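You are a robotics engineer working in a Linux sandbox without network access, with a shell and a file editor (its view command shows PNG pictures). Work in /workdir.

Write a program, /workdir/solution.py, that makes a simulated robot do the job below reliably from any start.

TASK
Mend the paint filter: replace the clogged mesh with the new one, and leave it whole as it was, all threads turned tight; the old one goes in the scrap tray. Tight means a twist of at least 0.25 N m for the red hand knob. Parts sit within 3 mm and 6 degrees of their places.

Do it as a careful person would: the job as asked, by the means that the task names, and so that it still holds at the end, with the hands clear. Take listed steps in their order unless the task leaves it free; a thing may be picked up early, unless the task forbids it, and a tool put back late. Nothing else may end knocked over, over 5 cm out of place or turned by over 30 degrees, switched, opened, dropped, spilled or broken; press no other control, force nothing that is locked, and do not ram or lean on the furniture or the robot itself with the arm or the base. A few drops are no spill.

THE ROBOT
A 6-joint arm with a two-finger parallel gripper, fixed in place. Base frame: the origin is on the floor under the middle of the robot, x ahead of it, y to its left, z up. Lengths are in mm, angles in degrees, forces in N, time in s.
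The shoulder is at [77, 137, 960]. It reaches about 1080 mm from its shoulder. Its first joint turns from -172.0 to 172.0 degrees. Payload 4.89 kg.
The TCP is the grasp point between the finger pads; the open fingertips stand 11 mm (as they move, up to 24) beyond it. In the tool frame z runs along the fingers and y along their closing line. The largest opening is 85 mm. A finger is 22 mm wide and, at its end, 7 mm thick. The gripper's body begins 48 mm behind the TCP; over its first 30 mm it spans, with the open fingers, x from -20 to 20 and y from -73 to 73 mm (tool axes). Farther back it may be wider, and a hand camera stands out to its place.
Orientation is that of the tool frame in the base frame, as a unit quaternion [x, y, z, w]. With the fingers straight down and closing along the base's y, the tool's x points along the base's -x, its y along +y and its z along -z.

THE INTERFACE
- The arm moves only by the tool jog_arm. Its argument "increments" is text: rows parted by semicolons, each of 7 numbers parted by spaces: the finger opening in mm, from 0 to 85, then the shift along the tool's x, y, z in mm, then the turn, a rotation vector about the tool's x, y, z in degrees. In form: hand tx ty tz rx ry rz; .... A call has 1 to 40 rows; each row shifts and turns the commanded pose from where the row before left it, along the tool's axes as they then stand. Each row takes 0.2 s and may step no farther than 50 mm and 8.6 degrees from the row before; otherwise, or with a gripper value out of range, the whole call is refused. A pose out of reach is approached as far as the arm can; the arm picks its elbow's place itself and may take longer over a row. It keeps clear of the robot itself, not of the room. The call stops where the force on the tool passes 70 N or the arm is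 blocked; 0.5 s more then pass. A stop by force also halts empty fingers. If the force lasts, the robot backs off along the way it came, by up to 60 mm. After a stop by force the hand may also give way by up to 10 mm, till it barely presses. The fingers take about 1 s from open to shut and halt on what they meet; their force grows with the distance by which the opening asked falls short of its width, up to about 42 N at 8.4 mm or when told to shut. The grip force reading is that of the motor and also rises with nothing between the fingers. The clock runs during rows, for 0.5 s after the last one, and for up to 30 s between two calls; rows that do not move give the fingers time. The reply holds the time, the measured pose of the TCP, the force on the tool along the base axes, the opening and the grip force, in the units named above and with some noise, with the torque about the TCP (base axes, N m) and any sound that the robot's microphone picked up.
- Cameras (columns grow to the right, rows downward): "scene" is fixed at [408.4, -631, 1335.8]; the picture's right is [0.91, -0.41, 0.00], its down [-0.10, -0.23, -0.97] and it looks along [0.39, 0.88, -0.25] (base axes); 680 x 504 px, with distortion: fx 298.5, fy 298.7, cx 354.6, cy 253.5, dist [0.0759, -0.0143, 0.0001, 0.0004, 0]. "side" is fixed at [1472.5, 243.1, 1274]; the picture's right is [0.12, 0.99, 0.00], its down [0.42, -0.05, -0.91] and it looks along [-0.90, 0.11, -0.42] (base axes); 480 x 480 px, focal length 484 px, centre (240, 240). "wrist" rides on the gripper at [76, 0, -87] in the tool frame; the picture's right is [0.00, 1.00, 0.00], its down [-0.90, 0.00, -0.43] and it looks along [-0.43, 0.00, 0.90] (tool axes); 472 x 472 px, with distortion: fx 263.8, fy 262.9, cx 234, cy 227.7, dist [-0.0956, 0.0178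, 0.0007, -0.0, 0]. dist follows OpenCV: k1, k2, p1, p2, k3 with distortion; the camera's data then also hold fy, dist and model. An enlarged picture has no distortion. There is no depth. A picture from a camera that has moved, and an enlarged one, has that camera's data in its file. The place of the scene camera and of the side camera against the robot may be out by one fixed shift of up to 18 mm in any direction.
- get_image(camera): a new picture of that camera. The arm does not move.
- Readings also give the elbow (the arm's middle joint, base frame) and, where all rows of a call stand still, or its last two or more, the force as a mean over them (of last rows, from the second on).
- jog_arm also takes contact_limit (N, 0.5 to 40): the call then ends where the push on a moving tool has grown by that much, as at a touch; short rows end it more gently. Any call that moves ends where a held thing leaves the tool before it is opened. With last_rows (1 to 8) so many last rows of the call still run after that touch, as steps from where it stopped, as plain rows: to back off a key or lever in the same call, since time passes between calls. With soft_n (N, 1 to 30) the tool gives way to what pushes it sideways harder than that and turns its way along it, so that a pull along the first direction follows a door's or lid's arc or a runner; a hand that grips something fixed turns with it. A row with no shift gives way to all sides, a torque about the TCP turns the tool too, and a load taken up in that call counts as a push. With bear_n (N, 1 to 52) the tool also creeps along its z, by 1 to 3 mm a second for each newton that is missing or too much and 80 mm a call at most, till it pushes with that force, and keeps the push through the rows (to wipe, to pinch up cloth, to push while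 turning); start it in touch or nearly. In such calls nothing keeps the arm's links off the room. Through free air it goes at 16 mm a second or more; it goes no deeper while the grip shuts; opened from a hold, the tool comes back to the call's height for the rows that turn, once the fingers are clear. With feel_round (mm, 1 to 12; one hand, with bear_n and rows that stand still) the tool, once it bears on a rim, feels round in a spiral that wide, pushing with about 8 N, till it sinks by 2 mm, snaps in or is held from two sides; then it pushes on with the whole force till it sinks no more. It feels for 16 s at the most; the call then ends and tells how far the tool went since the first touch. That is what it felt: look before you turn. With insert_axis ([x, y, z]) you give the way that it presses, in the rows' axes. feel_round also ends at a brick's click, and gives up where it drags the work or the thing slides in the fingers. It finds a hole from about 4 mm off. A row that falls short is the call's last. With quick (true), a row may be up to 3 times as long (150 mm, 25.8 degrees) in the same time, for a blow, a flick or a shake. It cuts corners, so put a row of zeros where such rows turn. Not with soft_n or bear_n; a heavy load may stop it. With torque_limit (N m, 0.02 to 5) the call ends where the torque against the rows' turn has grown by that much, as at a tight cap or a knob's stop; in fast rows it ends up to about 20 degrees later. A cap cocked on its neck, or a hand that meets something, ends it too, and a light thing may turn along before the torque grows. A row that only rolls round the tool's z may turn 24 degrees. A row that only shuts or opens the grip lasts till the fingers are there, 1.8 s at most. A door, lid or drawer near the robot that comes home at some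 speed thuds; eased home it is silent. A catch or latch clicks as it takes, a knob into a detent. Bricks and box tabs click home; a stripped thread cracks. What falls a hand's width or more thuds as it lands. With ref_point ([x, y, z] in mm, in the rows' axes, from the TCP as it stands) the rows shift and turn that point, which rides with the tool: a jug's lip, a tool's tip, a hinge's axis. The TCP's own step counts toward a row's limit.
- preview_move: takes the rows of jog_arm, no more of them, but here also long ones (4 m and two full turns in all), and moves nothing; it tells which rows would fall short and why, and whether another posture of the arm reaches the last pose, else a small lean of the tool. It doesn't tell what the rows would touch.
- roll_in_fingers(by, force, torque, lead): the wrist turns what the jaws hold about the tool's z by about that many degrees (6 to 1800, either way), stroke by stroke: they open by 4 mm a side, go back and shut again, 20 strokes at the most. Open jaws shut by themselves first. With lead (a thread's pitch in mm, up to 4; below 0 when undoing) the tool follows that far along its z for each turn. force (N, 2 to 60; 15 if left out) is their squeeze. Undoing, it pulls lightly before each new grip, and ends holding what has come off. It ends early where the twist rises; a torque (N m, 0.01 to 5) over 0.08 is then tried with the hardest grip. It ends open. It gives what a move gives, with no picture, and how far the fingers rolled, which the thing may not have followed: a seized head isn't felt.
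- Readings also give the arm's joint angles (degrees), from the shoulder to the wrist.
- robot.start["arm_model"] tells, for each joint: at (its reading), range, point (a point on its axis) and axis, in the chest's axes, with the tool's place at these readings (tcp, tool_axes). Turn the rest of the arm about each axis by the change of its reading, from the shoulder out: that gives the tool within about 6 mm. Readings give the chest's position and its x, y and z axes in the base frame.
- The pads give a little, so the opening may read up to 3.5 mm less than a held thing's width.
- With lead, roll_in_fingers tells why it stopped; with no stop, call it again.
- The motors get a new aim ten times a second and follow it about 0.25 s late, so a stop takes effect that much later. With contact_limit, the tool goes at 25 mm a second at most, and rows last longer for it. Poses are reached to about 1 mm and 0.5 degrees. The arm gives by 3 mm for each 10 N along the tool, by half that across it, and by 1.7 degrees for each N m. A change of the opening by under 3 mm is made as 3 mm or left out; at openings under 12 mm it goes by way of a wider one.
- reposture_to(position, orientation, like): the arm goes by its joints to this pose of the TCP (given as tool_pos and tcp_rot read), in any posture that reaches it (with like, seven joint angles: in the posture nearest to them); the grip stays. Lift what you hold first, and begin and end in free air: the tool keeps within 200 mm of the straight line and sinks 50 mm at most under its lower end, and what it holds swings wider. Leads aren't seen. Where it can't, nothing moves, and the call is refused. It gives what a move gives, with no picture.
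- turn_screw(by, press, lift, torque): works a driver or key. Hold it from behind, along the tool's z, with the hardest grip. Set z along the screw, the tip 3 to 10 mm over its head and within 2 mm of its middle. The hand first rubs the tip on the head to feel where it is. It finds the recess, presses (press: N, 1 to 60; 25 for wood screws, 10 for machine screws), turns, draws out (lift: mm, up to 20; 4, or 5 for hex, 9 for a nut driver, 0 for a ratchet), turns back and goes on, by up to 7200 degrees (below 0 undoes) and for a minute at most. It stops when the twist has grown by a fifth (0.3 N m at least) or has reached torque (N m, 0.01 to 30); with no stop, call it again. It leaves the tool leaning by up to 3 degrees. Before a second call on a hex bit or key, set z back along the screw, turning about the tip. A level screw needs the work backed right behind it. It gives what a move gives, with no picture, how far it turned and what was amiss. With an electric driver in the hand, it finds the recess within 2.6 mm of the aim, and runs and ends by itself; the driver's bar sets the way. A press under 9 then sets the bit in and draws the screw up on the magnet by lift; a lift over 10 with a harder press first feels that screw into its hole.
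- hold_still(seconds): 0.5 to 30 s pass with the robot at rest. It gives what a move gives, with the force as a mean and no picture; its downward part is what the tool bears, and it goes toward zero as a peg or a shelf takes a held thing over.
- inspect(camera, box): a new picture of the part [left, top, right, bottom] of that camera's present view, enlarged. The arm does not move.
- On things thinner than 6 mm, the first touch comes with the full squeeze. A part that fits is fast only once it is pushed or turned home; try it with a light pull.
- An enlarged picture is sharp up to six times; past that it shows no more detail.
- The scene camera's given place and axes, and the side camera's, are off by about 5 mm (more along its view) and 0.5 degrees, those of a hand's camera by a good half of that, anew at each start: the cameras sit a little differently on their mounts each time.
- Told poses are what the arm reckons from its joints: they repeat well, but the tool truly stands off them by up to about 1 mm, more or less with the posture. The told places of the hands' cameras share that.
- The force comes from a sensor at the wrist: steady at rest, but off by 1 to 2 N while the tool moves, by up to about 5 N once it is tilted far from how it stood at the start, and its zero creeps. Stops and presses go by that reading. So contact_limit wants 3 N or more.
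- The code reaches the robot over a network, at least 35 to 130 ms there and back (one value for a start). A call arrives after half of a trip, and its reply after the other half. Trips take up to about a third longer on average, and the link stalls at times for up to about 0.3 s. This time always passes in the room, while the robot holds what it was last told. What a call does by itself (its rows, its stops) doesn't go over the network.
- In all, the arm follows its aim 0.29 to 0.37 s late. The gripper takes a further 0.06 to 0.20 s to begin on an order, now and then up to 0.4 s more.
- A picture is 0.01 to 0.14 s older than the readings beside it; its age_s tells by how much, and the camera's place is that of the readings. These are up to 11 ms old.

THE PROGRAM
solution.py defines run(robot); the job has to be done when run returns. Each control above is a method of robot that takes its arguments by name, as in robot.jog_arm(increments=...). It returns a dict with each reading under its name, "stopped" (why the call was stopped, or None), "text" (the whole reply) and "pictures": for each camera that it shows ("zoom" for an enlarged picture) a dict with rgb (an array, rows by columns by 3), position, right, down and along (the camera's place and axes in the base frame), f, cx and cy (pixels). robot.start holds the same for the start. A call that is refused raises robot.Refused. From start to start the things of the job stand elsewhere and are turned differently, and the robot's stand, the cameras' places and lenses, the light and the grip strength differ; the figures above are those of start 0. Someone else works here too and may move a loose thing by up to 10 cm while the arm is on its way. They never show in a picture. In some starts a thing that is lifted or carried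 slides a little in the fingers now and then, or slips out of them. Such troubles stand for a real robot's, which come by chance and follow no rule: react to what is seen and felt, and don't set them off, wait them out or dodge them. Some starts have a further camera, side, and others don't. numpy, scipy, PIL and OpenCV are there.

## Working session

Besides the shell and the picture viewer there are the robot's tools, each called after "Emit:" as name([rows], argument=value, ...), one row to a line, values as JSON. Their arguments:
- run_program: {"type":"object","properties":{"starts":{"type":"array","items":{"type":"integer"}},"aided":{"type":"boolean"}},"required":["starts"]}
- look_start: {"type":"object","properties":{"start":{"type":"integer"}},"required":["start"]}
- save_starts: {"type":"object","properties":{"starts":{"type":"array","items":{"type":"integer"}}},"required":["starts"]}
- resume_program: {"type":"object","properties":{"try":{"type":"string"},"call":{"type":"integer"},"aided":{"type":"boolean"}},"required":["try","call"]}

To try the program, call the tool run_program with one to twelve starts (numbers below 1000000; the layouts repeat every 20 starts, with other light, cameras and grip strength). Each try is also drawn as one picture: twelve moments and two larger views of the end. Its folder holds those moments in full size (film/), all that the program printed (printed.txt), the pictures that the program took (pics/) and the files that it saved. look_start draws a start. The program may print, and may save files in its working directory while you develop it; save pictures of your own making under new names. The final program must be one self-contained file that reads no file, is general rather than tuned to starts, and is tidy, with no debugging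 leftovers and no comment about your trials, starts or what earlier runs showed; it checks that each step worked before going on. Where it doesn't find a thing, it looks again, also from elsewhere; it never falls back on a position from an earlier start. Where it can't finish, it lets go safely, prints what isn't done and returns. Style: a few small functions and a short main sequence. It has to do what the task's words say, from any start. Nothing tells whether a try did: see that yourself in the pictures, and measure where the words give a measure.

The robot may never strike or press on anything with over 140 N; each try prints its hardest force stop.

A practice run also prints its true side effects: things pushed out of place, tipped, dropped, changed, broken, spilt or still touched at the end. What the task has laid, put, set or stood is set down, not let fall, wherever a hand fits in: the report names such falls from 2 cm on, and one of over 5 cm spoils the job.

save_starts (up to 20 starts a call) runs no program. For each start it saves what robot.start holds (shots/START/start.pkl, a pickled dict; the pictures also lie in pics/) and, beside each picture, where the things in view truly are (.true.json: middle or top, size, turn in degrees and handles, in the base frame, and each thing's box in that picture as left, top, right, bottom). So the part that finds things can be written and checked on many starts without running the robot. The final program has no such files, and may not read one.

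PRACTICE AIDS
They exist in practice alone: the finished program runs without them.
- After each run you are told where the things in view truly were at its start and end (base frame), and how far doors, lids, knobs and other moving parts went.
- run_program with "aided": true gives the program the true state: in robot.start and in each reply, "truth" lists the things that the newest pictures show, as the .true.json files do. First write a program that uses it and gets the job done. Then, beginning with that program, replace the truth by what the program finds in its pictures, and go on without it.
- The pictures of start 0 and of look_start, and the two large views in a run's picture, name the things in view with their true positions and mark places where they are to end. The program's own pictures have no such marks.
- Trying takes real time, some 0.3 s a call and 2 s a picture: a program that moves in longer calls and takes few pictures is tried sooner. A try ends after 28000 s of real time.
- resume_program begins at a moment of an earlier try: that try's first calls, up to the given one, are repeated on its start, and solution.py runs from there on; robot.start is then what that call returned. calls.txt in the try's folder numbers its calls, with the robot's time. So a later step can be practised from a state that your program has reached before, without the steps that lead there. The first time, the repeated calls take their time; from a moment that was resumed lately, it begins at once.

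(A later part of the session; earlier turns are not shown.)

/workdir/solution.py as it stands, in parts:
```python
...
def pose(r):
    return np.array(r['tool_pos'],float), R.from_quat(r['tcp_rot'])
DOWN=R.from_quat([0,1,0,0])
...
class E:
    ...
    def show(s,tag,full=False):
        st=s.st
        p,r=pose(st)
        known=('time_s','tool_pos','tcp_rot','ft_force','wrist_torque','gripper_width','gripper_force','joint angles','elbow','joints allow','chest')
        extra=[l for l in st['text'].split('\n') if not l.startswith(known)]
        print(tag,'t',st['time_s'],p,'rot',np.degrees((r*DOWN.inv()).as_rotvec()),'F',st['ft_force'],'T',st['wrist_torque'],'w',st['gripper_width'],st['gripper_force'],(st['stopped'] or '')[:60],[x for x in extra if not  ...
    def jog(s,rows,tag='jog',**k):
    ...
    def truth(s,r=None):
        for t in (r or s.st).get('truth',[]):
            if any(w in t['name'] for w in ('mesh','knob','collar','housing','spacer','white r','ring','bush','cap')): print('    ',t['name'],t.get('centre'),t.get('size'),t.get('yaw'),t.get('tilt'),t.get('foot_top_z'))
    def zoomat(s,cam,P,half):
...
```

View /workdir/tmp/m.png

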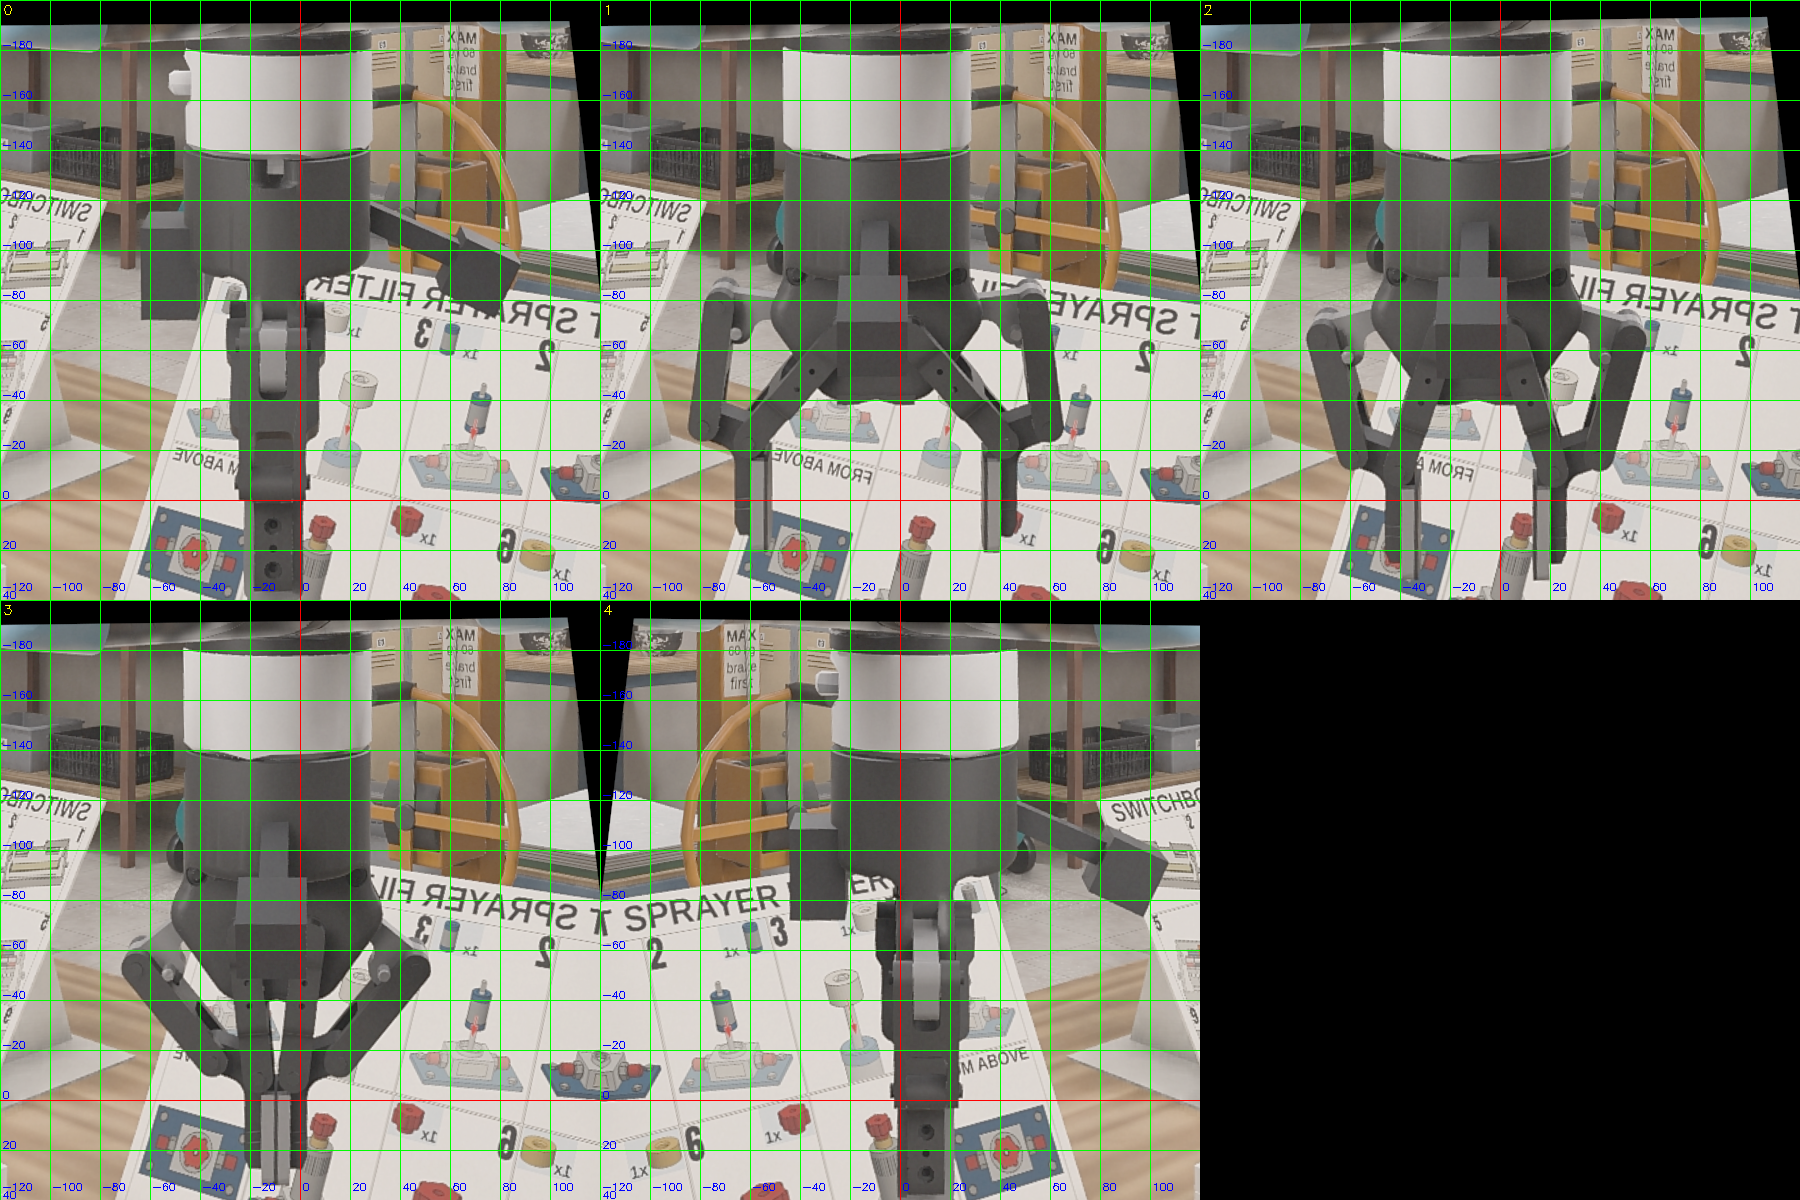

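```bash
cd /workdir; df -h . | tail -1; cat > aided1.py <<'EOF'
import numpy as np, time, json, cv2
from scipy.spatial.transform import Rotation as R
np.set_printoptions(precision=1,suppress=True,linewidth=170)
DOWN=R.from_quat([0,1,0,0])
UP=np.array([0,0,1.])
def yawrot(a): return R.from_euler('z',a,degrees=True)*DOWN
def unit(a): return np.array([np.cos(np.radians(a)),np.sin(np.radians(a)),0])
def stretch(p,r):
    z=r.apply([0,0,1]); w=p-242*z-[60,0,960]
    q=np.arctan2(w[1],w[0])-np.arcsin(133/np.hypot(w[0],w[1]))
    n=np.array([-np.sin(q),np.cos(q),0]); a=np.cross(z,n); a/=np.linalg.norm(a)
    return np.linalg.norm(w-133*n-100*a)
def heading(p):
    return np.degrees(np.arctan2(p[1],p[0]-60)-np.arcsin(133/np.hypot(p[0]-60,p[1])))
def leaned(p,yaw):
    for t in range(0,45,2):
        r=R.from_rotvec(-np.radians(t)*unit(heading(p)+90))*yawrot(yaw)
        if stretch(p,r)<800: break
    return r
SHORT={'new mesh':'new','clogged mesh':'old','filter housing':'housing','brass seal collar':'collar','red hand knob':'knob','white pressure ring':'ring','scrap tray':'tray'}
class Arm:
    def __init__(s,robot):
        s.robot=robot; s.st=robot.start; s.hand=85; s.T={}; s.held=None
        s.p,s.r=s.measured(); s.note(s.st); s.meta=open('meta.jsonl','w')
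    def note(s,r):
        for t in r.get('truth',[]):
            if t['name'] in SHORT: s.T[SHORT[t['name']]]=t
    def pos(s,n): return np.array(s.T[n].get('centre',s.T[n].get('top')),float)
    def measured(s): return np.array(s.st['tool_pos'],float),R.from_quat(s.st['tcp_rot'])
    def show(s,tag):
        st=s.st; p,r=s.measured()
        known=('time_s','tool_pos','tcp_rot','ft_force','wrist_torque','gripper_width','gripper_force','joint angles','elbow','joints allow','chest','stopped in','mean force')
        extra=[l for l in st['text'].split('\n') if not l.startswith(known)]
        h=''
        if s.held: h='| %s %s tilt %s'%(s.held,r.inv().apply(s.pos(s.held)-p),s.T[s.held].get('tilt'))
        print(tag,'t',st['time_s'],p,'rot',np.degrees((r*DOWN.inv()).as_rotvec()),'j6',st['joint angles'][6],'F',st['ft_force'],'Tz',st['wrist_torque'][2],'w',st['gripper_width'],st['gripper_force'],(st['stopped'] or '')[:70],extra or '',h,flush=True)
    def jog(s,rows,tag='jog',**k):
        for row in rows:
            s.p=s.p+s.r.apply(row[1:4]); s.r=s.r*R.from_rotvec(np.radians(row[4:7]))
        s.st=s.robot.jog_arm(increments='; '.join(' '.join('%.3f'%v for v in r) for r in rows),**k); s.note(s.st)
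        p,r=s.measured(); dr=(s.r.inv()*r).as_rotvec()
        g=1 if (s.st['stopped'] or np.linalg.norm(p-s.p)>4 or np.linalg.norm(dr)>.04) else .2
        s.p=s.p+g*(p-s.p); s.r=s.r*R.from_rotvec(g*dr)
        s.show(tag)
    def yaw(s):
        x=s.r.apply([-1,0,0]); y=np.degrees(np.arctan2(x[1],x[0]))
        ref=s.st['joint angles'][0]-s.st['joint angles'][6]
        return ref+(y-ref+180)%360-180
    def go(s,p,yaw=None,hand=None,step=45,tag='go',**k):
        if hand is not None: s.hand=hand
        p=np.array(p,float); y0=s.yaw(); yaw=y0 if yaw is None else yaw
        yaw=heading(p)+(yaw-heading(p)+180)%360-180
        t0=yawrot(y0).inv()*s.r; t1=yawrot(yaw).inv()*leaned(p,yaw)
        n=int(max(1,np.ceil(np.linalg.norm(p-s.p)/step),np.ceil((abs(yaw-y0)+np.degrees((t0.inv()*t1).magnitude()))/8)))
        rows=[];pp,rr=s.p,s.r
        for i in range(1,n+1):
            f=i/n; pn=s.p+f*(p-s.p); rn=yawrot(y0+f*(yaw-y0))*t0*R.from_rotvec(f*(t0.inv()*t1).as_rotvec())
            rows.append([s.hand,*rr.inv().apply(pn-pp),*np.degrees((rr.inv()*rn).as_rotvec())]); pp,rr=pn,rn
        for i in range(0,n,40):
            s.jog(rows[i:i+40],tag,**k)
            if s.st['stopped']: break
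    def grip(s,w): s.hand=w; s.jog([[w,0,0,0,0,0,0]],'grip')
    def roll(s,a,step=24,dz=0,tag='roll',**k):
        n=int(np.ceil(abs(a)/step)); s.jog([[s.hand,0,0,dz/n,0,0,a/n]]*n,tag,**k)
    def log(s,tag,r):
        s.note(r); s.meta.write(json.dumps(dict(tag=tag,pos=s.st['tool_pos'],rot=s.st['tcp_rot'],w=s.st['gripper_width'],T=s.T,all=r.get('truth')))+'\n'); s.meta.flush()
    def pic(s,tag): s.log(tag,s.robot.get_image(camera='wrist'))
    def zoom(s,P,half,tag):
        p,r=s.measured(); d=r.inv().apply(P-p)-[76,0,-87]
        c=np.array([d[1],d@[-.903,0,-.43],d@[-.43,0,.903]]); xy=c[:2]/c[2]; r2=xy@xy; xy*=1-.0956*r2
        u,v=xy*263+[234,228]; h=263*half/c[2]
        s.log(tag,s.robot.inspect(camera='wrist',box=[int(np.clip(q,0,472)) for q in (u-h,v-h,u+h,v+h)]))
Z=735
# height, width, grip height of the TCP over the foot, seat z
PART=dict(knob=(24,36,33,860),collar=(12,27,27,841),housing=(74,48,73,767),ring=(16,28,27,817),old=(50,30,62,767),new=(50,30,62,767))
def run(robot):
    a=Arm(robot)
    a.go([a.p[0],a.p[1],1180],tag='rise'); a.go([60+500*np.cos(.6),500*np.sin(.6),1180],20); a.pic('scan')
    F=a.pos('housing'); psi=a.T['housing']['yaw']; h=heading(F)
    F[2]=0
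    for k,(d,y) in enumerate(((0,h),(150,h+120),(150,h-120),(200,h))):
        P=F-(d-76)*unit(y)+1100*UP
        a.go(P,y,tag='survey'); a.pic('survey')
    for dy,z in ((0,1000),(0,930),(120,930),(-120,930)):
        a.go(F+z*UP,h+dy,tag='calib'); a.zoom(F+877*UP,40,'calib')
    B=lambda x,y:F+x*unit(psi)+y*unit(psi+90)
    def free(taken):
        best=None
        for x in range(-120,141,10):
            for y in range(-130,121,10):
                P=B(x,y); c=min([np.linalg.norm((P-q)[:2])-rad for q,rad in taken]+[np.hypot(max(abs(x)-65,0),max(abs(y)-40,0))+10, np.hypot(x,y)-25])
                sc=min(c,65)-.02*np.hypot(x,y)-max(0,np.hypot(P[0]-60,P[1])-850)
                if best is None or sc>best[0]: best=sc,P
        return best[1]
    def out_yaw(P):
        y=psi+(90 if (P-F)@unit(psi+90)<0 else -90)
        return y
    def lift(n,P,z):
        a.held=n; a.zoom(a.pos(n),45,'gripped '+n)
        a.go([P[0],P[1],z],step=10,tag='lift'); a.zoom(a.pos(n),45,'lifted '+n)
    def take(n,P,foot,yaw):
        H,W,G,_=PART[n]
        a.go([a.p[0],a.p[1],max(a.p[2],930)]); a.go([P[0],P[1],940],yaw,hand=W+18); a.pic('above '+n)
        P=a.pos(n); a.go([P[0],P[1],max(foot+H+45,foot+G+20,900 if foot>Z else 0)]); a.zoom(P+H/2*UP,40,'near '+n)
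        P=a.pos(n); a.go([P[0],P[1],foot+G],step=5,contact_limit=5,tag='down')
        a.grip(W-12); lift(n,P,880+G+5)
    def lower(n,P,z,lim):
        for i in range(6):
            a.go([P[0],P[1],z-4],step=4,contact_limit=lim,tag='lower')
            if a.p[2]<z+1.5: break
    def put(n,P,floor,yaw):
        H,W,G,_=PART[n]
        a.go([P[0],P[1],a.p[2]],yaw,tag='carry'); a.pic('carried '+n)
        a.go([P[0],P[1],floor+G+20],tag='carry'); a.zoom(a.pos(n),45,'carried '+n)
        lower(n,P,floor+G,3); a.grip(W+16); a.held=None; a.go([P[0],P[1],930])
    def fit(n):
        H,W,G,seat=PART[n]
        a.go([F[0],F[1],a.p[2]],psi if n=='knob' else None,tag='carry'); a.zoom(a.pos(n),45,'over rod '+n)
        a.go([F[0],F[1],874+G],tag='carry')
        lower(n,F,seat+G,6)
        if n!='knob':
            a.grip(W+16); a.held=None; a.go([F[0],F[1],930]); a.zoom(F+(seat+H)*UP,45,'fitted '+n)
    # undo
    y0=min((psi+60*k for k in range(-6,7) if psi+60*k>h-168))
    a.go(F+930*UP,y0,hand=54); z=886; a.go(F+z*UP,step=10)
    for k in range(12):
        a.grip(24)
        if k==0:
            for i in range(3): a.roll(-4,2,tag='break')
            a.roll(-288,dz=-1.04)
        else: a.roll(-300,dz=-1.04)
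        z+=1.04
        a.jog([[24,0,0,-2.5,0,0,0]]+[[24,0,0,0,0,0,0]]*2,'pull'); print('   knob',a.T['knob']['foot_top_z'])
        if a.st['ft_force'][2]>-3: break
        a.jog([[24,0,0,2.5,0,0,0]],'back')
        a.grip(50); a.roll(300); a.go(F+z*UP,y0)
    lift('knob',F,920)
    taken=lambda:[(a.pos('new'),15),(a.pos('tray'),85)]+[(P,24) for P in spots.values()]
    spots={}
    for n in ('knob','collar','housing','ring'):
        if n!='knob': take(n,F,PART[n][3],h)
        P=free(taken()); spots[n]=P; put(n,P,Z,out_yaw(P))
    take('old',F,767,h)
    P=a.pos('tray'); put('old',P,Z+4,heading(P))
    P=a.pos('new'); yw=out_yaw(P)
    take('new',P,Z,yw); fit('new')
    for n in ('ring','housing','collar','knob'):
        P=a.pos(n); take(n,P,Z,out_yaw(P) if n!='knob' else min((a.T['knob']['yaw']+60*k for k in range(-6,7)),key=lambda y:abs(y-out_yaw(P)))); fit(n)
    a.held=None
    y1=max((psi+60*k for k in range(-6,7) if psi+60*k<h+168))
    z=a.p[2]
    for k in range(12):
        span=a.yaw()-(y1-300)
        a.roll(span,24 if k<5 else 10,dz=1.25*span/360,torque_limit=.12,bear_n=3); print('   knob',a.T['knob']['foot_top_z'])
        z-=1.25*span/360
        if a.st['stopped']: break
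        a.grip(50); a.roll(-300); a.go(F+z*UP,y1); a.grip(24)
    for k in range(25):
        a.jog([[24,0,0,0,0,0,1]]*2+[[24,0,0,0,0,0,0]]*2,'tighten')
        if a.st['wrist_torque'][2]>.5: break
    a.grip(54); a.go(F+960*UP); a.zoom(F+877*UP,45,'end'); a.pic('end')
    for n,t in a.T.items(): print(n,t.get('centre'),t.get('tilt'),t.get('yaw'))
EOF
cp aided1.py solution.py
```

```text
/dev/vda        252G  1.5G   80G   2% /
```

Emit:
run_program(starts=[0,2,4,7,8,15], aided=true)

```text
start 0: the program ran to its end; ended at 485 s after 290 calls; force stops 1, the hardest at 76 N; side effects: none; picture: runs/011_start0/film.png
truly, at the start (base frame, mm): new mesh middle [758.0, 515.0, 760.0], turned -160.0 degrees; filter housing middle [660.0, 375.0, 804.0], turned 0.0 degrees; brass seal collar middle [660.0, 375.0, 847.0], turned 0.0 degrees; red hand knob middle [660.0, 375.0, 865.0], turned 0.0 degrees; scrap tray top [826.0, 295.0, 739.0], turned 3.0 degrees; steel upright middle [400.0, 310.0, 827.0], turned 0.0 degrees; upright socket box middle [305.0, 238.0, 790.0], turned 0.0 degrees; steel upright middle [310.0, 310.0, 827.0], turned 0.0 degrees; steel upright middle [400.0, 400.0, 827.0], turned 0.0 degrees
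truly, at the end (base frame, mm): new mesh middle [660.0, 375.0, 792.0], turned -163.0 degrees; filter housing middle [660.0, 375.0, 804.0], turned 69.0 degrees; brass seal collar middle [660.0, 375.0, 847.0], turned 75.0 degrees; red hand knob middle [660.0, 375.0, 865.0], turned 33.0 degrees; clogged mesh middle [826.0, 296.0, 764.0], turned -7.0 degrees; scrap tray top [826.0, 295.0, 739.0], turned 3.0 degrees; scrap tray middle [826.0, 295.0, 750.0], turned 3.0 degrees; steel upright middle [400.0, 400.0, 827.0], turned 0.0 degrees; steel upright middle [400.0, 310.0, 827.0], turned 0.0 degrees; leaflet middle [775.0, 670.0, 868.0], turned 4.0 degrees; rock wool slab middle [355.0, 510.0, 826.0], turned 0.0 degrees; black leakage switch middle [978.0, 330.0, 772.0], turned 0.0 degrees; steel upright middle [310.0, 400.0, 827.0], turned 0.0 degrees; steel upright middle [310.0, 310.0, 827.0], turned 0.0 degrees; white blanking piece middle [965.0, 470.0, 746.0], turned 0.0 degrees; upright socket box middle [305.0, 238.0, 790.0], turned 0.0 degrees

tighten t 462.7 [659.9 374.9 885.4] rot [  0.1   0.  -64.2] j6 85.3 F [0.2, -0.4, -0.1] Tz 0.17 w 36.8 42.1  ['stops so far: 1, the hardest at 76 N'] 
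tighten t 464.3 [659.9 374.9 885.4] rot [  0.1   0.  -66.2] j6 87.2 F [0.3, -0.5, -0.4] Tz 0.16 w 36.8 41.3  ['stops so far: 1, the hardest at 76 N'] 
tighten t 465.9 [659.9 374.9 885.4] rot [  0.1   0.  -68.2] j6 89.4 F [0.4, -0.1, -0.3] Tz 0.17 w 36.8 41.8  ['stops so far: 1, the hardest at 76 N'] 
tighten t 467.6 [659.9 374.9 885.4] rot [  0.2   0.  -70.3] j6 91.4 F [1.0, -2.1, -0.3] Tz 0.12 w 36.8 41.6  ['stops so far: 1, the hardest at 76 N'] 
tighten t 469.1 [659.9 374.9 885.4] rot [  0.2   0.  -72.2] j6 93.3 F [-1.1, -0.6, 0.7] Tz 0.1 w 36.8 41.6  ['stops so far: 1, the hardest at 76 N'] 
tighten t 470.8 [659.9 375.  885.4] rot [  0.2   0.  -74. ] j6 95.1 F [1.5, -0.5, -0.4] Tz 0.12 w 36.8 42.0  ['stops so far: 1, the hardest at 76 N'] 
tighten t 472.4 [659.9 374.9 885.4] rot [  0.2   0.  -76. ] j6 97.1 F [-2.5, -1.2, 2.1] Tz 0.27 w 36.4 42.0  ['stops so far: 1, the hardest at 76 N'] 
tighten t 474.0 [660.  375.  885.4] rot [  0.1   0.  -77.9] j6 99.0 F [-2.6, -2.5, 1.7] Tz 0.3 w 36.8 42.3  ['stops so far: 1, the hardest at 76 N'] 
tighten t 475.6 [660.  374.9 885.4] rot [  0.2   0.1 -79.9] j6 100.9 F [-0.7, 0.1, 0.3] Tz 0.33 w 36.8 41.8  ['stops so far: 1, the hardest at 76 N'] 
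tighten t 477.2 [660.  374.9 885.4] rot [  0.1   0.  -82. ] j6 103.1 F [-1.3, -1.1, 1.2] Tz 0.35 w 36.8 42.3  ['stops so far: 1, the hardest at 76 N'] 
tighten t 478.8 [660.  374.9 885.3] rot [  0.3   0.1 -83.8] j6 104.9 F [0.0, 1.3, 0.2] Tz 0.43 w 36.8 41.8  ['stops so far: 1, the hardest at 76 N'] 
tighten t 480.4 [660.  375.  885.3] rot [  0.1   0.  -85.7] j6 106.8 F [1.4, 0.7, -0.1] Tz 0.37 w 36.8 42.0  ['stops so far: 1, the hardest at 76 N'] 
tighten t 482.0 [660.  375.  885.3] rot [  0.1   0.1 -87.7] j6 108.8 F [-3.6, -0.8, 2.7] Tz 0.52 w 36.8 41.6  ['stops so far: 1, the hardest at 76 N'] 
grip t 483.4 [660.  374.9 885.3] rot [  0.1   0.  -88.5] j6 109.6 F [0.3, -0.7, -0.6] Tz 0.02 w 54.4 0.1  ['stops so far: 1, the hardest at 76 N'] 
go t 484.6 [659.8 375.4 960. ] rot [  0.1   0.  -88.5] j6 109.6 F [0.0, -0.2, -0.1] Tz -0.01 w 54.4 0.1  ['stops so far: 1, the hardest at 76 N'] 
new [660.0, 375.0, 792.0] 0 -163.0
housing [660.0, 375.0, 804.0] 0 69.0
collar [660.0, 375.0, 847.0] 0 75.0
knob [660.0, 375.0, 865.0] 0 33.0
tray [826.0, 295.0, 750.0] 0 3.0
ring [660.0, 375.0, 825.0] 0 69.0
old [826.0, 296.0, 764.0] 0 -7.0

start 2: the program ran to its end; ended at 559 s after 335 calls; force stops 0; side effects: pf knob on the floor; picture: runs/011_start2/film.png
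truly, at the start (base frame, mm): new mesh middle [585.0, 461.0, 760.0], turned 89.0 degrees; filter housing middle [710.0, 475.0, 804.0], turned 0.0 degrees; brass seal collar middle [710.0, 475.0, 847.0], turned 0.0 degrees; red hand knob middle [710.0, 475.0, 865.0], turned 0.0 degrees; scrap tray top [820.0, 616.0, 739.0], turned -3.0 degrees; steel upright middle [360.0, 410.0, 827.0], turned 0.0 degrees; steel upright middle [360.0, 500.0, 827.0], turned 0.0 degrees; steel upright middle [450.0, 410.0, 827.0], turned 0.0 degrees; steel upright middle [450.0, 500.0, 827.0], turned 0.0 degrees; rock wool slab middle [405.0, 610.0, 826.0], turned 0.0 degrees; upright socket box middle [355.0, 338.0, 790.0], turned 0.0 degrees
truly, at the end (base frame, mm): new mesh middle [710.0, 475.0, 792.0], turned 89.0 degrees; filter housing middle [710.0, 474.0, 804.0], turned 58.0 degrees; brass seal collar middle [710.0, 475.0, 847.0], turned -145.0 degrees; red hand knob middle [683.0, 96.0, 12.0], turned 29.0 degrees; clogged mesh middle [838.0, 627.0, 764.0], turned 3.0 degrees; scrap tray top [820.0, 616.0, 739.0], turned -3.0 degrees; scrap tray middle [820.0, 616.0, 750.0], turned -3.0 degrees; steel upright middle [450.0, 500.0, 827.0], turned 0.0 degrees; steel upright middle [450.0, 410.0, 827.0], turned 0.0 degrees; leaflet middle [769.0, 803.0, 868.0], turned -1.0 degrees; rock wool slab middle [405.0, 610.0, 826.0], turned 0.0 degrees; black leakage switch middle [1028.0, 430.0, 772.0], turned 0.0 degrees; steel upright middle [360.0, 500.0, 827.0], turned 0.0 degrees; steel upright middle [360.0, 410.0, 827.0], turned 0.0 degrees; white blanking piece middle [1015.0, 570.0, 746.0], turned 0.0 degrees; upright socket box middle [355.0, 338.0, 790.0], turned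 0.0 degrees
 j6 -139.7 F [1.1, 0.0, 2.3] Tz 0.01 w 24.3 0.8   
tighten t 530.2 [709.4 474.8 876.3] rot [ -0.   -0.  164.1] j6 -137.5 F [-0.2, 0.1, 2.5] Tz 0.03 w 24.3 0.9   
tighten t 531.8 [709.6 475.  876.3] rot [  0.2  -0.2 161.9] j6 -135.4 F [-1.0, 0.0, 2.4] Tz 0.02 w 24.3 0.4   
tighten t 533.3 [709.4 475.1 876.2] rot [  0.2  -0.2 160.3] j6 -133.7 F [-0.5, -0.1, 2.4] Tz 0.02 w 24.3 0.3   
tighten t 534.8 [709.5 475.3 876.2] rot [  0.2  -0.3 158. ] j6 -131.5 F [-1.4, 0.2, 2.6] Tz 0.03 w 24.3 0.2   
tighten t 536.4 [709.1 475.7 876.2] rot [  0.2   0.2 156.3] j6 -129.6 F [0.0, -0.1, 2.7] Tz 0.02 w 24.3 0.0   
tighten t 537.9 [709.7 475.  876.1] rot [  0.2   0.2 154.1] j6 -127.5 F [0.7, 0.6, 2.4] Tz 0.01 w 23.9 0.0   
tighten t 539.4 [709.9 474.9 876.1] rot [ -0.    0.2 151.9] j6 -125.3 F [0.7, 0.1, 2.5] Tz 0.04 w 24.3 0.5   
tighten t 541.0 [710.  474.8 876.1] rot [ -0.    0.3 150. ] j6 -123.4 F [0.3, 0.0, 2.6] Tz 0.02 w 24.3 0.1   
tighten t 542.5 [710.  474.7 876.1] rot [  0.2   0.3 148.3] j6 -121.7 F [-0.2, 0.2, 2.2] Tz 0.02 w 24.3 0.6   
tighten t 544.0 [709.9 474.6 876.1] rot [ -0.    0.3 146.2] j6 -119.6 F [0.0, 0.4, 2.2] Tz 0.03 w 24.3 0.7   
tighten t 545.5 [709.8 475.1 876.1] rot [ -0.    0.3 144.1] j6 -117.4 F [0.4, 0.0, 2.1] Tz 0.03 w 24.3 0.5   
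tighten t 547.1 [709.9 475.  876.1] rot [ -0.    0.3 142.2] j6 -115.6 F [0.2, 0.2, 2.0] Tz 0.02 w 24.3 0.5   
tighten t 548.6 [709.9 474.9 876.2] rot [  0.1   0.3 140.4] j6 -113.7 F [0.3, -0.2, 2.4] Tz 0.03 w 24.3 0.5   
tighten t 550.1 [709.8 474.8 876.2] rot [ -0.    0.3 138.3] j6 -111.7 F [0.3, 0.3, 2.1] Tz 0.02 w 24.3 0.5   
tighten t 551.7 [709.8 474.7 876.2] rot [ -0.    0.3 136.1] j6 -109.5 F [0.5, -0.1, 2.3] Tz 0.03 w 24.3 0.3   
tighten t 553.2 [709.7 474.7 876.2] rot [ -0.    0.3 134.2] j6 -107.6 F [0.1, -0.1, 2.5] Tz 0.03 w 24.3 0.7   
tighten t 554.7 [709.5 474.8 876.2] rot [ -0.    0.3 132. ] j6 -105.4 F [-0.1, 0.0, 2.3] Tz 0.03 w 24.3 0.8   
tighten t 556.3 [709.4 474.9 876.2] rot [ -0.    0.1 129.9] j6 -103.4 F [0.3, 0.3, 2.6] Tz 0.03 w 24.3 0.7   
grip t 557.8 [709.3 474.9 875.2] rot [ -0.    0.1 129.9] j6 -103.4 F [0.0, 0.0, -0.3] Tz 0.02 w 54.3 0.0   
go t 558.9 [710.1 474.9 959.4] rot [ -0.1  -0.  129.9] j6 -103.4 F [-0.1, -0.2, -0.7] Tz 0.02 w 54.3 0.0   
new [710.0, 475.0, 792.0] 0 89.0
housing [710.0, 474.0, 804.0] 0 58.0
collar [710.0, 475.0, 847.0] 0 -145.0
knob [683.0, 96.0, 12.0] 180 29.0
tray [820.0, 616.0, 750.0] 0 -3.0
ring [710.0, 475.0, 825.0] 0 63.0
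old [838.0, 627.0, 764.0] 0 3.0

start 4: the program ran to its end; ended at 480 s after 295 calls; force stops 0; side effects: none; picture: runs/011_start4/film.png
truly, at the start (base frame, mm): new mesh middle [520.0, 305.0, 760.0], turned -62.0 degrees; filter housing middle [610.0, 375.0, 804.0], turned 0.0 degrees; brass seal collar middle [610.0, 375.0, 847.0], turned 0.0 degrees; red hand knob middle [610.0, 375.0, 865.0], turned 0.0 degrees; scrap tray top [800.0, 303.0, 739.0], turned 25.0 degrees; steel upright middle [350.0, 310.0, 827.0], turned 0.0 degrees; steel upright middle [350.0, 400.0, 827.0], turned 0.0 degrees; steel upright middle [260.0, 310.0, 827.0], turned 0.0 degrees; upright socket box middle [255.0, 238.0, 790.0], turned 0.0 degrees; steel upright middle [260.0, 400.0, 827.0], turned 0.0 degrees
truly, at the end (base frame, mm): new mesh middle [611.0, 375.0, 792.0], turned -62.0 degrees; white pressure ring middle [644.0, 448.0, 743.0], turned -76.0 degrees; filter housing middle [610.0, 375.0, 804.0], turned -112.0 degrees; brass seal collar middle [610.0, 375.0, 847.0], turned -112.0 degrees; red hand knob middle [610.0, 375.0, 865.0], turned 28.0 degrees; clogged mesh middle [800.0, 303.0, 764.0], turned -9.0 degrees; scrap tray top [800.0, 303.0, 739.0], turned 25.0 degrees; steel upright middle [350.0, 400.0, 827.0], turned 0.0 degrees; scrap tray middle [800.0, 303.0, 750.0], turned 25.0 degrees; leaflet middle [639.0, 647.0, 868.0], turned 16.0 degrees; steel upright middle [350.0, 310.0, 827.0], turned 0.0 degrees; rock wool slab middle [305.0, 510.0, 826.0], turned 0.0 degrees; black leakage switch middle [928.0, 330.0, 772.0], turned 0.0 degrees; steel upright middle [260.0, 400.0, 827.0], turned 0.0 degrees; steel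 upright middle [260.0, 310.0, 827.0], turned 0.0 degrees; white blanking piece middle [915.0, 470.0, 746.0], turned 0.0 degrees
he amount asked; the commanded   
   knob [853.0, 877.0]
tighten t 451.0 [610.  374.9 884.7] rot [ -0.1   0.  -60.4] j6 83.1 F [-0.3, 0.4, 0.5] Tz 0.09 w 36.7 30.2   
tighten t 452.6 [610.  374.9 884.7] rot [ -0.1   0.  -62.5] j6 85.1 F [0.3, 0.2, 0.2] Tz 0.11 w 36.7 29.7   
tighten t 454.1 [610.  374.8 884.7] rot [ -0.1   0.  -64.6] j6 87.3 F [0.4, 0.3, 0.6] Tz 0.13 w 36.7 30.3   
tighten t 455.6 [610.  374.8 884.6] rot [ -0.1   0.  -66.5] j6 89.2 F [0.0, 0.7, 0.0] Tz 0.12 w 36.7 29.5   
tighten t 457.2 [610.  374.8 884.6] rot [ -0.1   0.1 -68.4] j6 91.1 F [-0.1, 0.2, 0.2] Tz 0.15 w 36.7 30.1   
tighten t 458.7 [610.  374.8 884.6] rot [ -0.1   0.  -70.3] j6 92.9 F [0.0, 0.5, -0.1] Tz 0.23 w 36.7 29.6   
tighten t 460.2 [610.  374.8 884.6] rot [ -0.1   0.  -72.4] j6 95.1 F [-1.0, -0.1, 1.3] Tz 0.1 w 36.7 30.5   
tighten t 461.8 [610.  374.8 884.6] rot [ -0.1   0.1 -74.3] j6 96.9 F [0.0, 1.9, 0.2] Tz 0.23 w 36.7 29.4   
tighten t 463.3 [610.  374.8 884.6] rot [ -0.1   0.  -76.4] j6 98.9 F [-0.4, 0.5, 1.4] Tz 0.14 w 36.7 30.4   
tighten t 464.9 [610.  374.8 884.6] rot [  0.    0.1 -78.2] j6 100.8 F [1.1, 1.6, 0.4] Tz 0.28 w 36.7 29.6   
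tighten t 466.4 [610.  374.8 884.6] rot [  0.    0.1 -80.3] j6 103.1 F [-3.6, -0.5, 3.0] Tz 0.38 w 36.7 30.4   
tighten t 467.9 [610.  374.8 884.6] rot [  0.    0.1 -82.1] j6 104.7 F [-1.2, 0.9, 1.4] Tz 0.37 w 36.7 29.2   
tighten t 469.5 [610.  374.7 884.6] rot [  0.    0.3 -84.2] j6 106.8 F [-0.8, 1.3, 0.3] Tz 0.42 w 36.7 29.7   
tighten t 471.0 [610.  374.8 884.5] rot [  0.    0.1 -86.2] j6 108.8 F [-1.1, 0.2, 1.0] Tz 0.36 w 36.7 30.4   
tighten t 472.6 [610.  374.7 884.5] rot [  0.    0.3 -88.1] j6 110.5 F [-2.5, 0.1, 2.0] Tz 0.44 w 36.7 30.4   
tighten t 474.1 [610.  374.7 884.5] rot [  0.    0.1 -89.9] j6 112.5 F [1.8, 1.1, 0.6] Tz 0.33 w 36.7 30.0   
tighten t 475.6 [610.  374.8 884.5] rot [  0.    0.1 -91.8] j6 114.5 F [2.0, -0.1, 0.0] Tz 0.49 w 36.7 29.9   
tighten t 477.2 [610.  374.7 884.4] rot [  0.    0.3 -93.7] j6 116.2 F [-2.1, 0.2, 2.0] Tz 0.57 w 36.7 30.0   
grip t 478.9 [610.  374.7 884.4] rot [  0.    0.3 -93.7] j6 116.3 F [-0.6, 0.4, 0.2] Tz 0.0 w 53.7 0.1   
go t 480.1 [609.4 375.5 960.5] rot [  0.   -0.4 -94.6] j6 117.6 F [-0.5, 0.1, 0.1] Tz -0.02 w 53.7 0.2   
new [611.0, 375.0, 792.0] 0 -62.0
housing [610.0, 375.0, 804.0] 0 -112.0
collar [610.0, 375.0, 847.0] 0 -112.0
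knob [610.0, 375.0, 865.0] 0 28.0
tray [800.0, 303.0, 750.0] 0 25.0
ring [644.0, 448.0, 743.0] 0 -76.0
old [800.0, 303.0, 764.0] 0 -9.0

start 7: the program ran to its end; ended at 587 s after 344 calls; force stops 1, the hardest at 78 N; side effects: none; picture: runs/011_start7/film.png
truly, at the start (base frame, mm): new mesh middle [674.0, 231.0, 760.0], turned 75.0 degrees; filter housing middle [660.0, 375.0, 804.0], turned 0.0 degrees; brass seal collar middle [660.0, 375.0, 847.0], turned 0.0 degrees; red hand knob middle [660.0, 375.0, 865.0], turned 0.0 degrees; scrap tray top [841.0, 302.0, 739.0], turned -21.0 degrees; steel upright middle [400.0, 310.0, 827.0], turned 0.0 degrees
truly, at the end (base frame, mm): new mesh middle [660.0, 375.0, 792.0], turned 73.0 degrees; filter housing middle [660.0, 376.0, 804.0], turned 65.0 degrees; brass seal collar middle [660.0, 375.0, 847.0], turned 81.0 degrees; red hand knob middle [567.0, 588.0, 747.0], turned 53.0 degrees; clogged mesh middle [842.0, 301.0, 764.0], turned -8.0 degrees; scrap tray top [841.0, 302.0, 739.0], turned -21.0 degrees; scrap tray middle [841.0, 302.0, 750.0], turned -21.0 degrees; steel upright middle [400.0, 400.0, 827.0], turned 0.0 degrees; steel upright middle [400.0, 310.0, 827.0], turned 0.0 degrees; rock wool slab middle [355.0, 510.0, 826.0], turned 0.0 degrees; black leakage switch middle [978.0, 330.0, 772.0], turned 0.0 degrees; leaflet middle [663.0, 735.0, 868.0], turned 3.0 degrees; steel upright middle [310.0, 400.0, 827.0], turned 0.0 degrees; white blanking piece middle [965.0, 470.0, 746.0], turned 0.0 degrees; steel upright middle [310.0, 310.0, 827.0], turned 0.0 degrees; upright socket box middle [305.0, 238.0, 790.0], turned 0.0 degrees
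4.9 888.9] rot [ -0.3  -0.  154.1] j6 -133.0 F [0.1, -0.3, -0.6] Tz -0.01 w 24.4 0.1  ['stops so far: 1, the hardest at 78 N'] 
tighten t 566.1 [659.9 374.9 888.9] rot [ -0.3  -0.2 152.1] j6 -131.0 F [-0.1, -0.3, -0.3] Tz -0.01 w 24.4 0.1  ['stops so far: 1, the hardest at 78 N'] 
tighten t 567.7 [659.9 374.9 888.9] rot [ -0.3  -0.  150.1] j6 -129.0 F [-0.3, -0.2, -0.6] Tz 0.01 w 24.4 0.1  ['stops so far: 1, the hardest at 78 N'] 
tighten t 569.2 [659.9 374.9 889. ] rot [ -0.3  -0.  148.1] j6 -127.0 F [0.0, -0.5, -0.1] Tz -0.01 w 24.4 0.0  ['stops so far: 1, the hardest at 78 N'] 
tighten t 570.8 [660.  374.9 889. ] rot [ -0.3  -0.  146.1] j6 -125.0 F [-0.2, -0.3, -0.2] Tz -0.01 w 24.4 0.1  ['stops so far: 1, the hardest at 78 N'] 
tighten t 572.4 [660.2 375.3 889. ] rot [ -0.3  -0.  144.1] j6 -122.9 F [-0.4, -0.4, -0.3] Tz 0.0 w 24.4 0.1  ['stops so far: 1, the hardest at 78 N'] 
tighten t 574.0 [660.2 375.2 889.1] rot [ -0.3  -0.  141.9] j6 -120.9 F [0.3, -0.2, -0.2] Tz -0.01 w 24.4 0.0  ['stops so far: 1, the hardest at 78 N'] 
tighten t 575.6 [660.2 375.2 889.1] rot [ -0.3  -0.  140.2] j6 -119.1 F [0.1, -0.4, -0.5] Tz -0.01 w 24.4 0.0  ['stops so far: 1, the hardest at 78 N'] 
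tighten t 577.2 [660.2 375.2 889.1] rot [ -0.3  -0.  138.2] j6 -117.0 F [-0.5, -0.3, -0.2] Tz -0.01 w 24.4 0.1  ['stops so far: 1, the hardest at 78 N'] 
tighten t 578.8 [660.2 375.2 889.2] rot [ -0.3  -0.  136.1] j6 -115.0 F [0.0, -0.4, -0.6] Tz 0.0 w 24.4 0.1  ['stops so far: 1, the hardest at 78 N'] 
tighten t 580.4 [660.2 375.2 889.2] rot [ -0.3  -0.  133.9] j6 -112.9 F [0.4, -0.2, -0.3] Tz 0.0 w 24.4 0.0  ['stops so far: 1, the hardest at 78 N'] 
tighten t 581.9 [660.2 375.2 889.2] rot [ -0.3  -0.  132.4] j6 -111.1 F [-0.2, -0.1, -0.6] Tz 0.0 w 24.4 0.1  ['stops so far: 1, the hardest at 78 N'] 
tighten t 583.5 [660.  374.7 889.4] rot [ -0.3  -0.  130.3] j6 -109.1 F [-0.1, 0.3, -0.2] Tz 0.0 w 24.4 0.0  ['stops so far: 1, the hardest at 78 N'] 
grip t 585.0 [660.  374.7 889.3] rot [ -0.3  -0.  130.3] j6 -109.1 F [0.1, 0.3, 0.3] Tz 0.0 w 54.4 0.0  ['stops so far: 1, the hardest at 78 N'] 
go t 586.2 [660.5 375.3 959.9] rot [  0.3  -0.3 130.3] j6 -109.3 F [-0.3, -0.8, -0.2] Tz -0.02 w 54.4 0.0  ['stops so far: 1, the hardest at 78 N'] 
new [660.0, 375.0, 792.0] 0 73.0
housing [660.0, 376.0, 804.0] 0 65.0
collar [660.0, 375.0, 847.0] 0 81.0
knob [567.0, 588.0, 747.0] 180 53.0
tray [841.0, 302.0, 750.0] 0 -21.0
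ring [661.0, 375.0, 825.0] 0 -110.0
old [842.0, 301.0, 764.0] 0 -8.0

start 8: the program ran to its end; ended at 489 s after 289 calls; force stops 0; side effects: none; picture: runs/011_start8/film.png
truly, at the start (base frame, mm): new mesh middle [486.0, 536.0, 760.0], turned 88.0 degrees; filter housing middle [510.0, 475.0, 804.0], turned 0.0 degrees; brass seal collar middle [510.0, 475.0, 847.0], turned 0.0 degrees; red hand knob middle [510.0, 475.0, 865.0], turned 0.0 degrees; scrap tray top [661.0, 392.0, 739.0], turned 21.0 degrees
truly, at the end (base frame, mm): new mesh middle [510.0, 475.0, 792.0], turned 88.0 degrees; filter housing middle [510.0, 475.0, 804.0], turned 55.0 degrees; brass seal collar middle [510.0, 475.0, 847.0], turned -126.0 degrees; red hand knob middle [510.0, 475.0, 865.0], turned 32.0 degrees; clogged mesh middle [661.0, 392.0, 764.0], turned -13.0 degrees; scrap tray top [661.0, 392.0, 739.0], turned 21.0 degrees; scrap tray middle [661.0, 392.0, 750.0], turned 21.0 degrees; steel upright middle [250.0, 500.0, 827.0], turned 0.0 degrees; steel upright middle [250.0, 410.0, 827.0], turned 0.0 degrees; rock wool slab middle [205.0, 610.0, 826.0], turned 0.0 degrees; black leakage switch middle [828.0, 430.0, 772.0], turned 0.0 degrees; steel upright middle [160.0, 500.0, 827.0], turned 0.0 degrees; leaflet middle [610.0, 822.0, 868.0], turned 11.0 degrees; steel upright middle [160.0, 410.0, 827.0], turned 0.0 degrees; white blanking piece middle [815.0, 570.0, 746.0], turned 0.0 degrees; upright socket box middle [155.0, 338.0, 790.0], turned 0.0 degrees
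  0.3   -0.4 -120.4] j6 155.2 F [-0.3, 0.0, -0.3] Tz 0.01 w 50.4 0.0   
roll t 456.1 [510.4 475.5 883.7] rot [ -0.  -0. 180.] j6 -145.3 F [-0.3, -0.4, 0.2] Tz 0.0 w 50.4 0.1   
go t 457.2 [510.2 475.6 884.5] rot [ -0.   -0.  179.9] j6 -145.2 F [-0.3, -0.6, 0.0] Tz 0.0 w 50.4 0.0   
grip t 458.6 [510.3 474.7 884.8] rot [   0.2   -0.2 -179.7] j6 -145.6 F [1.6, -2.4, -0.2] Tz 0.05 w 36.9 28.4   
roll t 464.6 [510.  474.8 884.1] rot [  0.    0.  -65.5] j6 100.2 F [0.1, -0.9, 0.3] Tz -0.14 w 36.9 28.7 stopped in row 28: the torque grew by the amount asked; the commanded   
   knob [853.0, 877.0]
tighten t 466.2 [510.  474.8 884.1] rot [  0.    0.  -66.1] j6 100.8 F [-0.2, -0.2, -0.2] Tz 0.16 w 36.9 29.4   
tighten t 467.8 [510.  474.8 884.1] rot [  0.    0.  -68.1] j6 102.8 F [0.4, -0.9, -0.1] Tz 0.18 w 36.9 28.4   
tighten t 469.4 [510.  474.8 884.1] rot [  0.   0. -70.] j6 104.7 F [-0.6, 0.7, -0.3] Tz 0.21 w 36.9 29.3   
tighten t 471.0 [510.  474.8 884.1] rot [  0.   0. -72.] j6 106.8 F [1.0, -1.2, 0.1] Tz 0.18 w 36.9 29.0   
tighten t 472.6 [510.  474.8 884.1] rot [  0.    0.  -73.9] j6 108.6 F [2.0, -0.8, 0.0] Tz 0.21 w 36.9 28.7   
tighten t 474.2 [510.1 474.8 884.1] rot [ -0.1   0.1 -75.9] j6 110.6 F [-2.5, -0.4, 1.6] Tz 0.24 w 36.9 28.6   
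tighten t 475.9 [510.1 474.8 884.1] rot [ -0.1   0.1 -77.8] j6 112.5 F [-1.5, -0.4, 0.7] Tz 0.31 w 36.9 28.9   
tighten t 477.5 [510.1 474.8 884.1] rot [  0.    0.1 -79.7] j6 114.4 F [0.8, 0.4, -0.2] Tz 0.27 w 36.9 28.6   
tighten t 479.1 [510.1 474.8 884.1] rot [  0.    0.1 -81.7] j6 116.4 F [0.3, 0.4, -0.3] Tz 0.34 w 36.9 28.8   
tighten t 480.8 [510.1 474.8 884.1] rot [  0.    0.1 -83.9] j6 118.5 F [0.1, -1.9, 0.0] Tz 0.37 w 36.9 28.8   
tighten t 482.4 [510.1 474.8 884.1] rot [  0.    0.1 -85.5] j6 120.2 F [2.6, 0.4, -0.1] Tz 0.22 w 36.9 28.6   
tighten t 484.0 [510.1 474.8 884.1] rot [  0.    0.1 -87.4] j6 122.1 F [3.0, 0.1, -0.1] Tz 0.29 w 36.9 28.7   
tighten t 485.6 [510.1 474.8 884. ] rot [  0.    0.1 -89.4] j6 124.1 F [-3.1, -1.4, 2.4] Tz 0.56 w 36.9 28.9   
grip t 487.0 [510.1 474.9 884.1] rot [  0.    0.1 -90.3] j6 124.9 F [-0.3, -0.1, -0.2] Tz 0.0 w 53.6 0.0   
go t 488.3 [510.  474.9 959.8] rot [  0.    0.1 -90.3] j6 124.9 F [0.2, -0.5, -0.1] Tz 0.01 w 53.6 0.1   
new [510.0, 475.0, 792.0] 0 88.0
housing [510.0, 475.0, 804.0] 0 55.0
collar [510.0, 475.0, 847.0] 0 -126.0
knob [510.0, 475.0, 865.0] 0 32.0
tray [661.0, 392.0, 750.0] 0 21.0
ring [510.0, 475.0, 825.0] 0 54.0
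old [661.0, 392.0, 764.0] 0 -13.0

start 15: the program ran to its end; ended at 461 s after 292 calls; force stops 0; side effects: none; picture: runs/011_start15/film.png
truly, at the start (base frame, mm): new mesh middle [783.0, 60.0, 760.0], turned 89.0 degrees; filter housing middle [732.0, 11.0, 804.0], turned -45.0 degrees; brass seal collar middle [732.0, 11.0, 847.0], turned -45.0 degrees; red hand knob middle [732.0, 11.0, 865.0], turned -45.0 degrees; scrap tray top [813.0, -118.0, 739.0], turned -58.0 degrees; steel upright middle [438.0, 212.0, 827.0], turned -45.0 degrees; steel upright middle [502.0, 276.0, 827.0], turned -45.0 degrees; steel upright middle [502.0, 149.0, 827.0], turned -45.0 degrees; upright socket box middle [384.0, 165.0, 790.0], turned -45.0 degrees; steel upright middle [566.0, 212.0, 827.0], turned -45.0 degrees; rock wool slab middle [612.0, 322.0, 826.0], turned -45.0 degrees; short top track middle [217.0, 344.0, 748.0], turned -45.0 degrees
truly, at the end (base frame, mm): new mesh middle [732.0, 11.0, 792.0], turned 89.0 degrees; filter housing middle [731.0, 11.0, 804.0], turned 10.0 degrees; brass seal collar middle [732.0, 11.0, 847.0], turned 10.0 degrees; red hand knob middle [732.0, 11.0, 865.0], turned -15.0 degrees; clogged mesh middle [814.0, -118.0, 764.0], turned -53.0 degrees; scrap tray top [813.0, -118.0, 739.0], turned -58.0 degrees; scrap tray middle [813.0, -118.0, 750.0], turned -58.0 degrees; steel upright middle [566.0, 212.0, 827.0], turned -45.0 degrees; leaflet middle [921.0, 207.0, 868.0], turned -31.0 degrees; steel upright middle [502.0, 149.0, 827.0], turned -45.0 degrees; rock wool slab middle [612.0, 322.0, 826.0], turned -45.0 degrees; black leakage switch middle [925.0, -246.0, 772.0], turned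 -45.0 degrees; steel upright middle [502.0, 276.0, 827.0], turned -45.0 degrees; steel upright middle [438.0, 212.0, 827.0], turned -45.0 degrees; white blanking piece middle [1015.0, -138.0, 746.0], turned -45.0 degrees; upright socket box middle [384.0, 165.0, 790.0], turned -45.0 degrees
   
roll t 433.5 [731.7  10.6 884.8] rot [   0.1   -0.1 -105.3] j6 94.7 F [1.4, -0.6, 1.1] Tz -0.11 w 36.7 37.0 stopped in row 26: the torque grew by the amount asked; the commanded   
   knob [853.0, 877.0]
tighten t 435.0 [731.7  10.6 884.8] rot [   0.1   -0.1 -106.8] j6 96.2 F [0.8, -0.6, 0.0] Tz 0.12 w 36.7 36.9   
tighten t 436.5 [731.7  10.6 884.8] rot [   0.1   -0.1 -109. ] j6 98.4 F [0.7, -0.4, 0.0] Tz 0.14 w 36.7 36.9   
tighten t 438.1 [731.7  10.6 884.8] rot [   0.    -0.1 -110.8] j6 100.2 F [1.0, -0.5, 0.0] Tz 0.17 w 36.7 36.8   
tighten t 439.6 [731.7  10.7 884.8] rot [   0.1   -0.1 -112.8] j6 102.3 F [0.7, -0.9, -0.3] Tz 0.18 w 36.7 36.7   
tighten t 441.1 [731.7  10.6 884.8] rot [   0.    -0.1 -114.9] j6 104.4 F [1.1, 1.1, -0.1] Tz 0.19 w 36.7 36.7   
tighten t 442.6 [731.7  10.7 884.8] rot [   0.    -0.1 -117. ] j6 106.4 F [0.3, -1.0, 0.6] Tz 0.06 w 36.7 36.7   
tighten t 444.3 [731.7  10.7 884.8] rot [   0.    -0.1 -118.8] j6 108.2 F [2.2, -0.7, 0.0] Tz 0.21 w 36.7 36.8   
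tighten t 445.8 [731.7  10.7 884.8] rot [   0.     0.  -120.7] j6 110.1 F [-0.8, -0.2, 1.8] Tz 0.11 w 36.7 36.3   
tighten t 447.3 [731.7  10.7 884.8] rot [   0.     0.  -122.5] j6 111.9 F [2.8, -2.0, -0.5] Tz 0.21 w 36.7 37.2   
tighten t 448.9 [731.7  10.6 884.8] rot [   0.     0.  -124.6] j6 114.0 F [-2.2, 1.4, 2.3] Tz 0.33 w 36.7 36.9   
tighten t 450.4 [731.7  10.7 884.8] rot [   0.     0.  -126.5] j6 115.9 F [3.6, -2.0, -0.3] Tz 0.17 w 36.7 36.3   
tighten t 451.9 [731.7  10.7 884.8] rot [   0.     0.  -128.4] j6 117.8 F [2.0, -1.1, -0.3] Tz 0.19 w 36.7 36.1   
tighten t 453.4 [731.7  10.7 884.8] rot [   0.     0.  -130.3] j6 119.7 F [1.5, -0.2, -0.6] Tz 0.39 w 36.7 37.3   
tighten t 454.9 [731.7  10.7 884.8] rot [   0.     0.  -132.4] j6 121.7 F [1.2, -2.6, 0.0] Tz 0.36 w 36.7 36.4   
tighten t 456.4 [731.7  10.7 884.7] rot [   0.     0.  -134.4] j6 123.7 F [3.0, -2.9, -0.4] Tz 0.37 w 36.7 36.8   
tighten t 458.0 [731.7  10.7 884.7] rot [   0.     0.  -136.3] j6 125.6 F [-1.5, 1.7, 2.2] Tz 0.63 w 36.7 36.8   
grip t 459.1 [731.7  10.7 884.7] rot [   0.     0.  -137.1] j6 126.5 F [0.8, -0.1, -0.1] Tz 0.0 w 54.3 0.0   
go t 460.2 [731.5  10.8 960.6] rot [   0.1    0.  -137.1] j6 126.5 F [0.5, -0.4, -0.7] Tz -0.01 w 54.3 0.1   
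new [732.0, 11.0, 792.0] 0 89.0
housing [731.0, 11.0, 804.0] 0 10.0
collar [732.0, 11.0, 847.0] 0 10.0
knob [732.0, 11.0, 865.0] 0 -15.0
tray [813.0, -118.0, 750.0] 0 -58.0
ring [732.0, 11.0, 825.0] 0 -170.0
old [814.0, -118.0, 764.0] 0 -53.0
```

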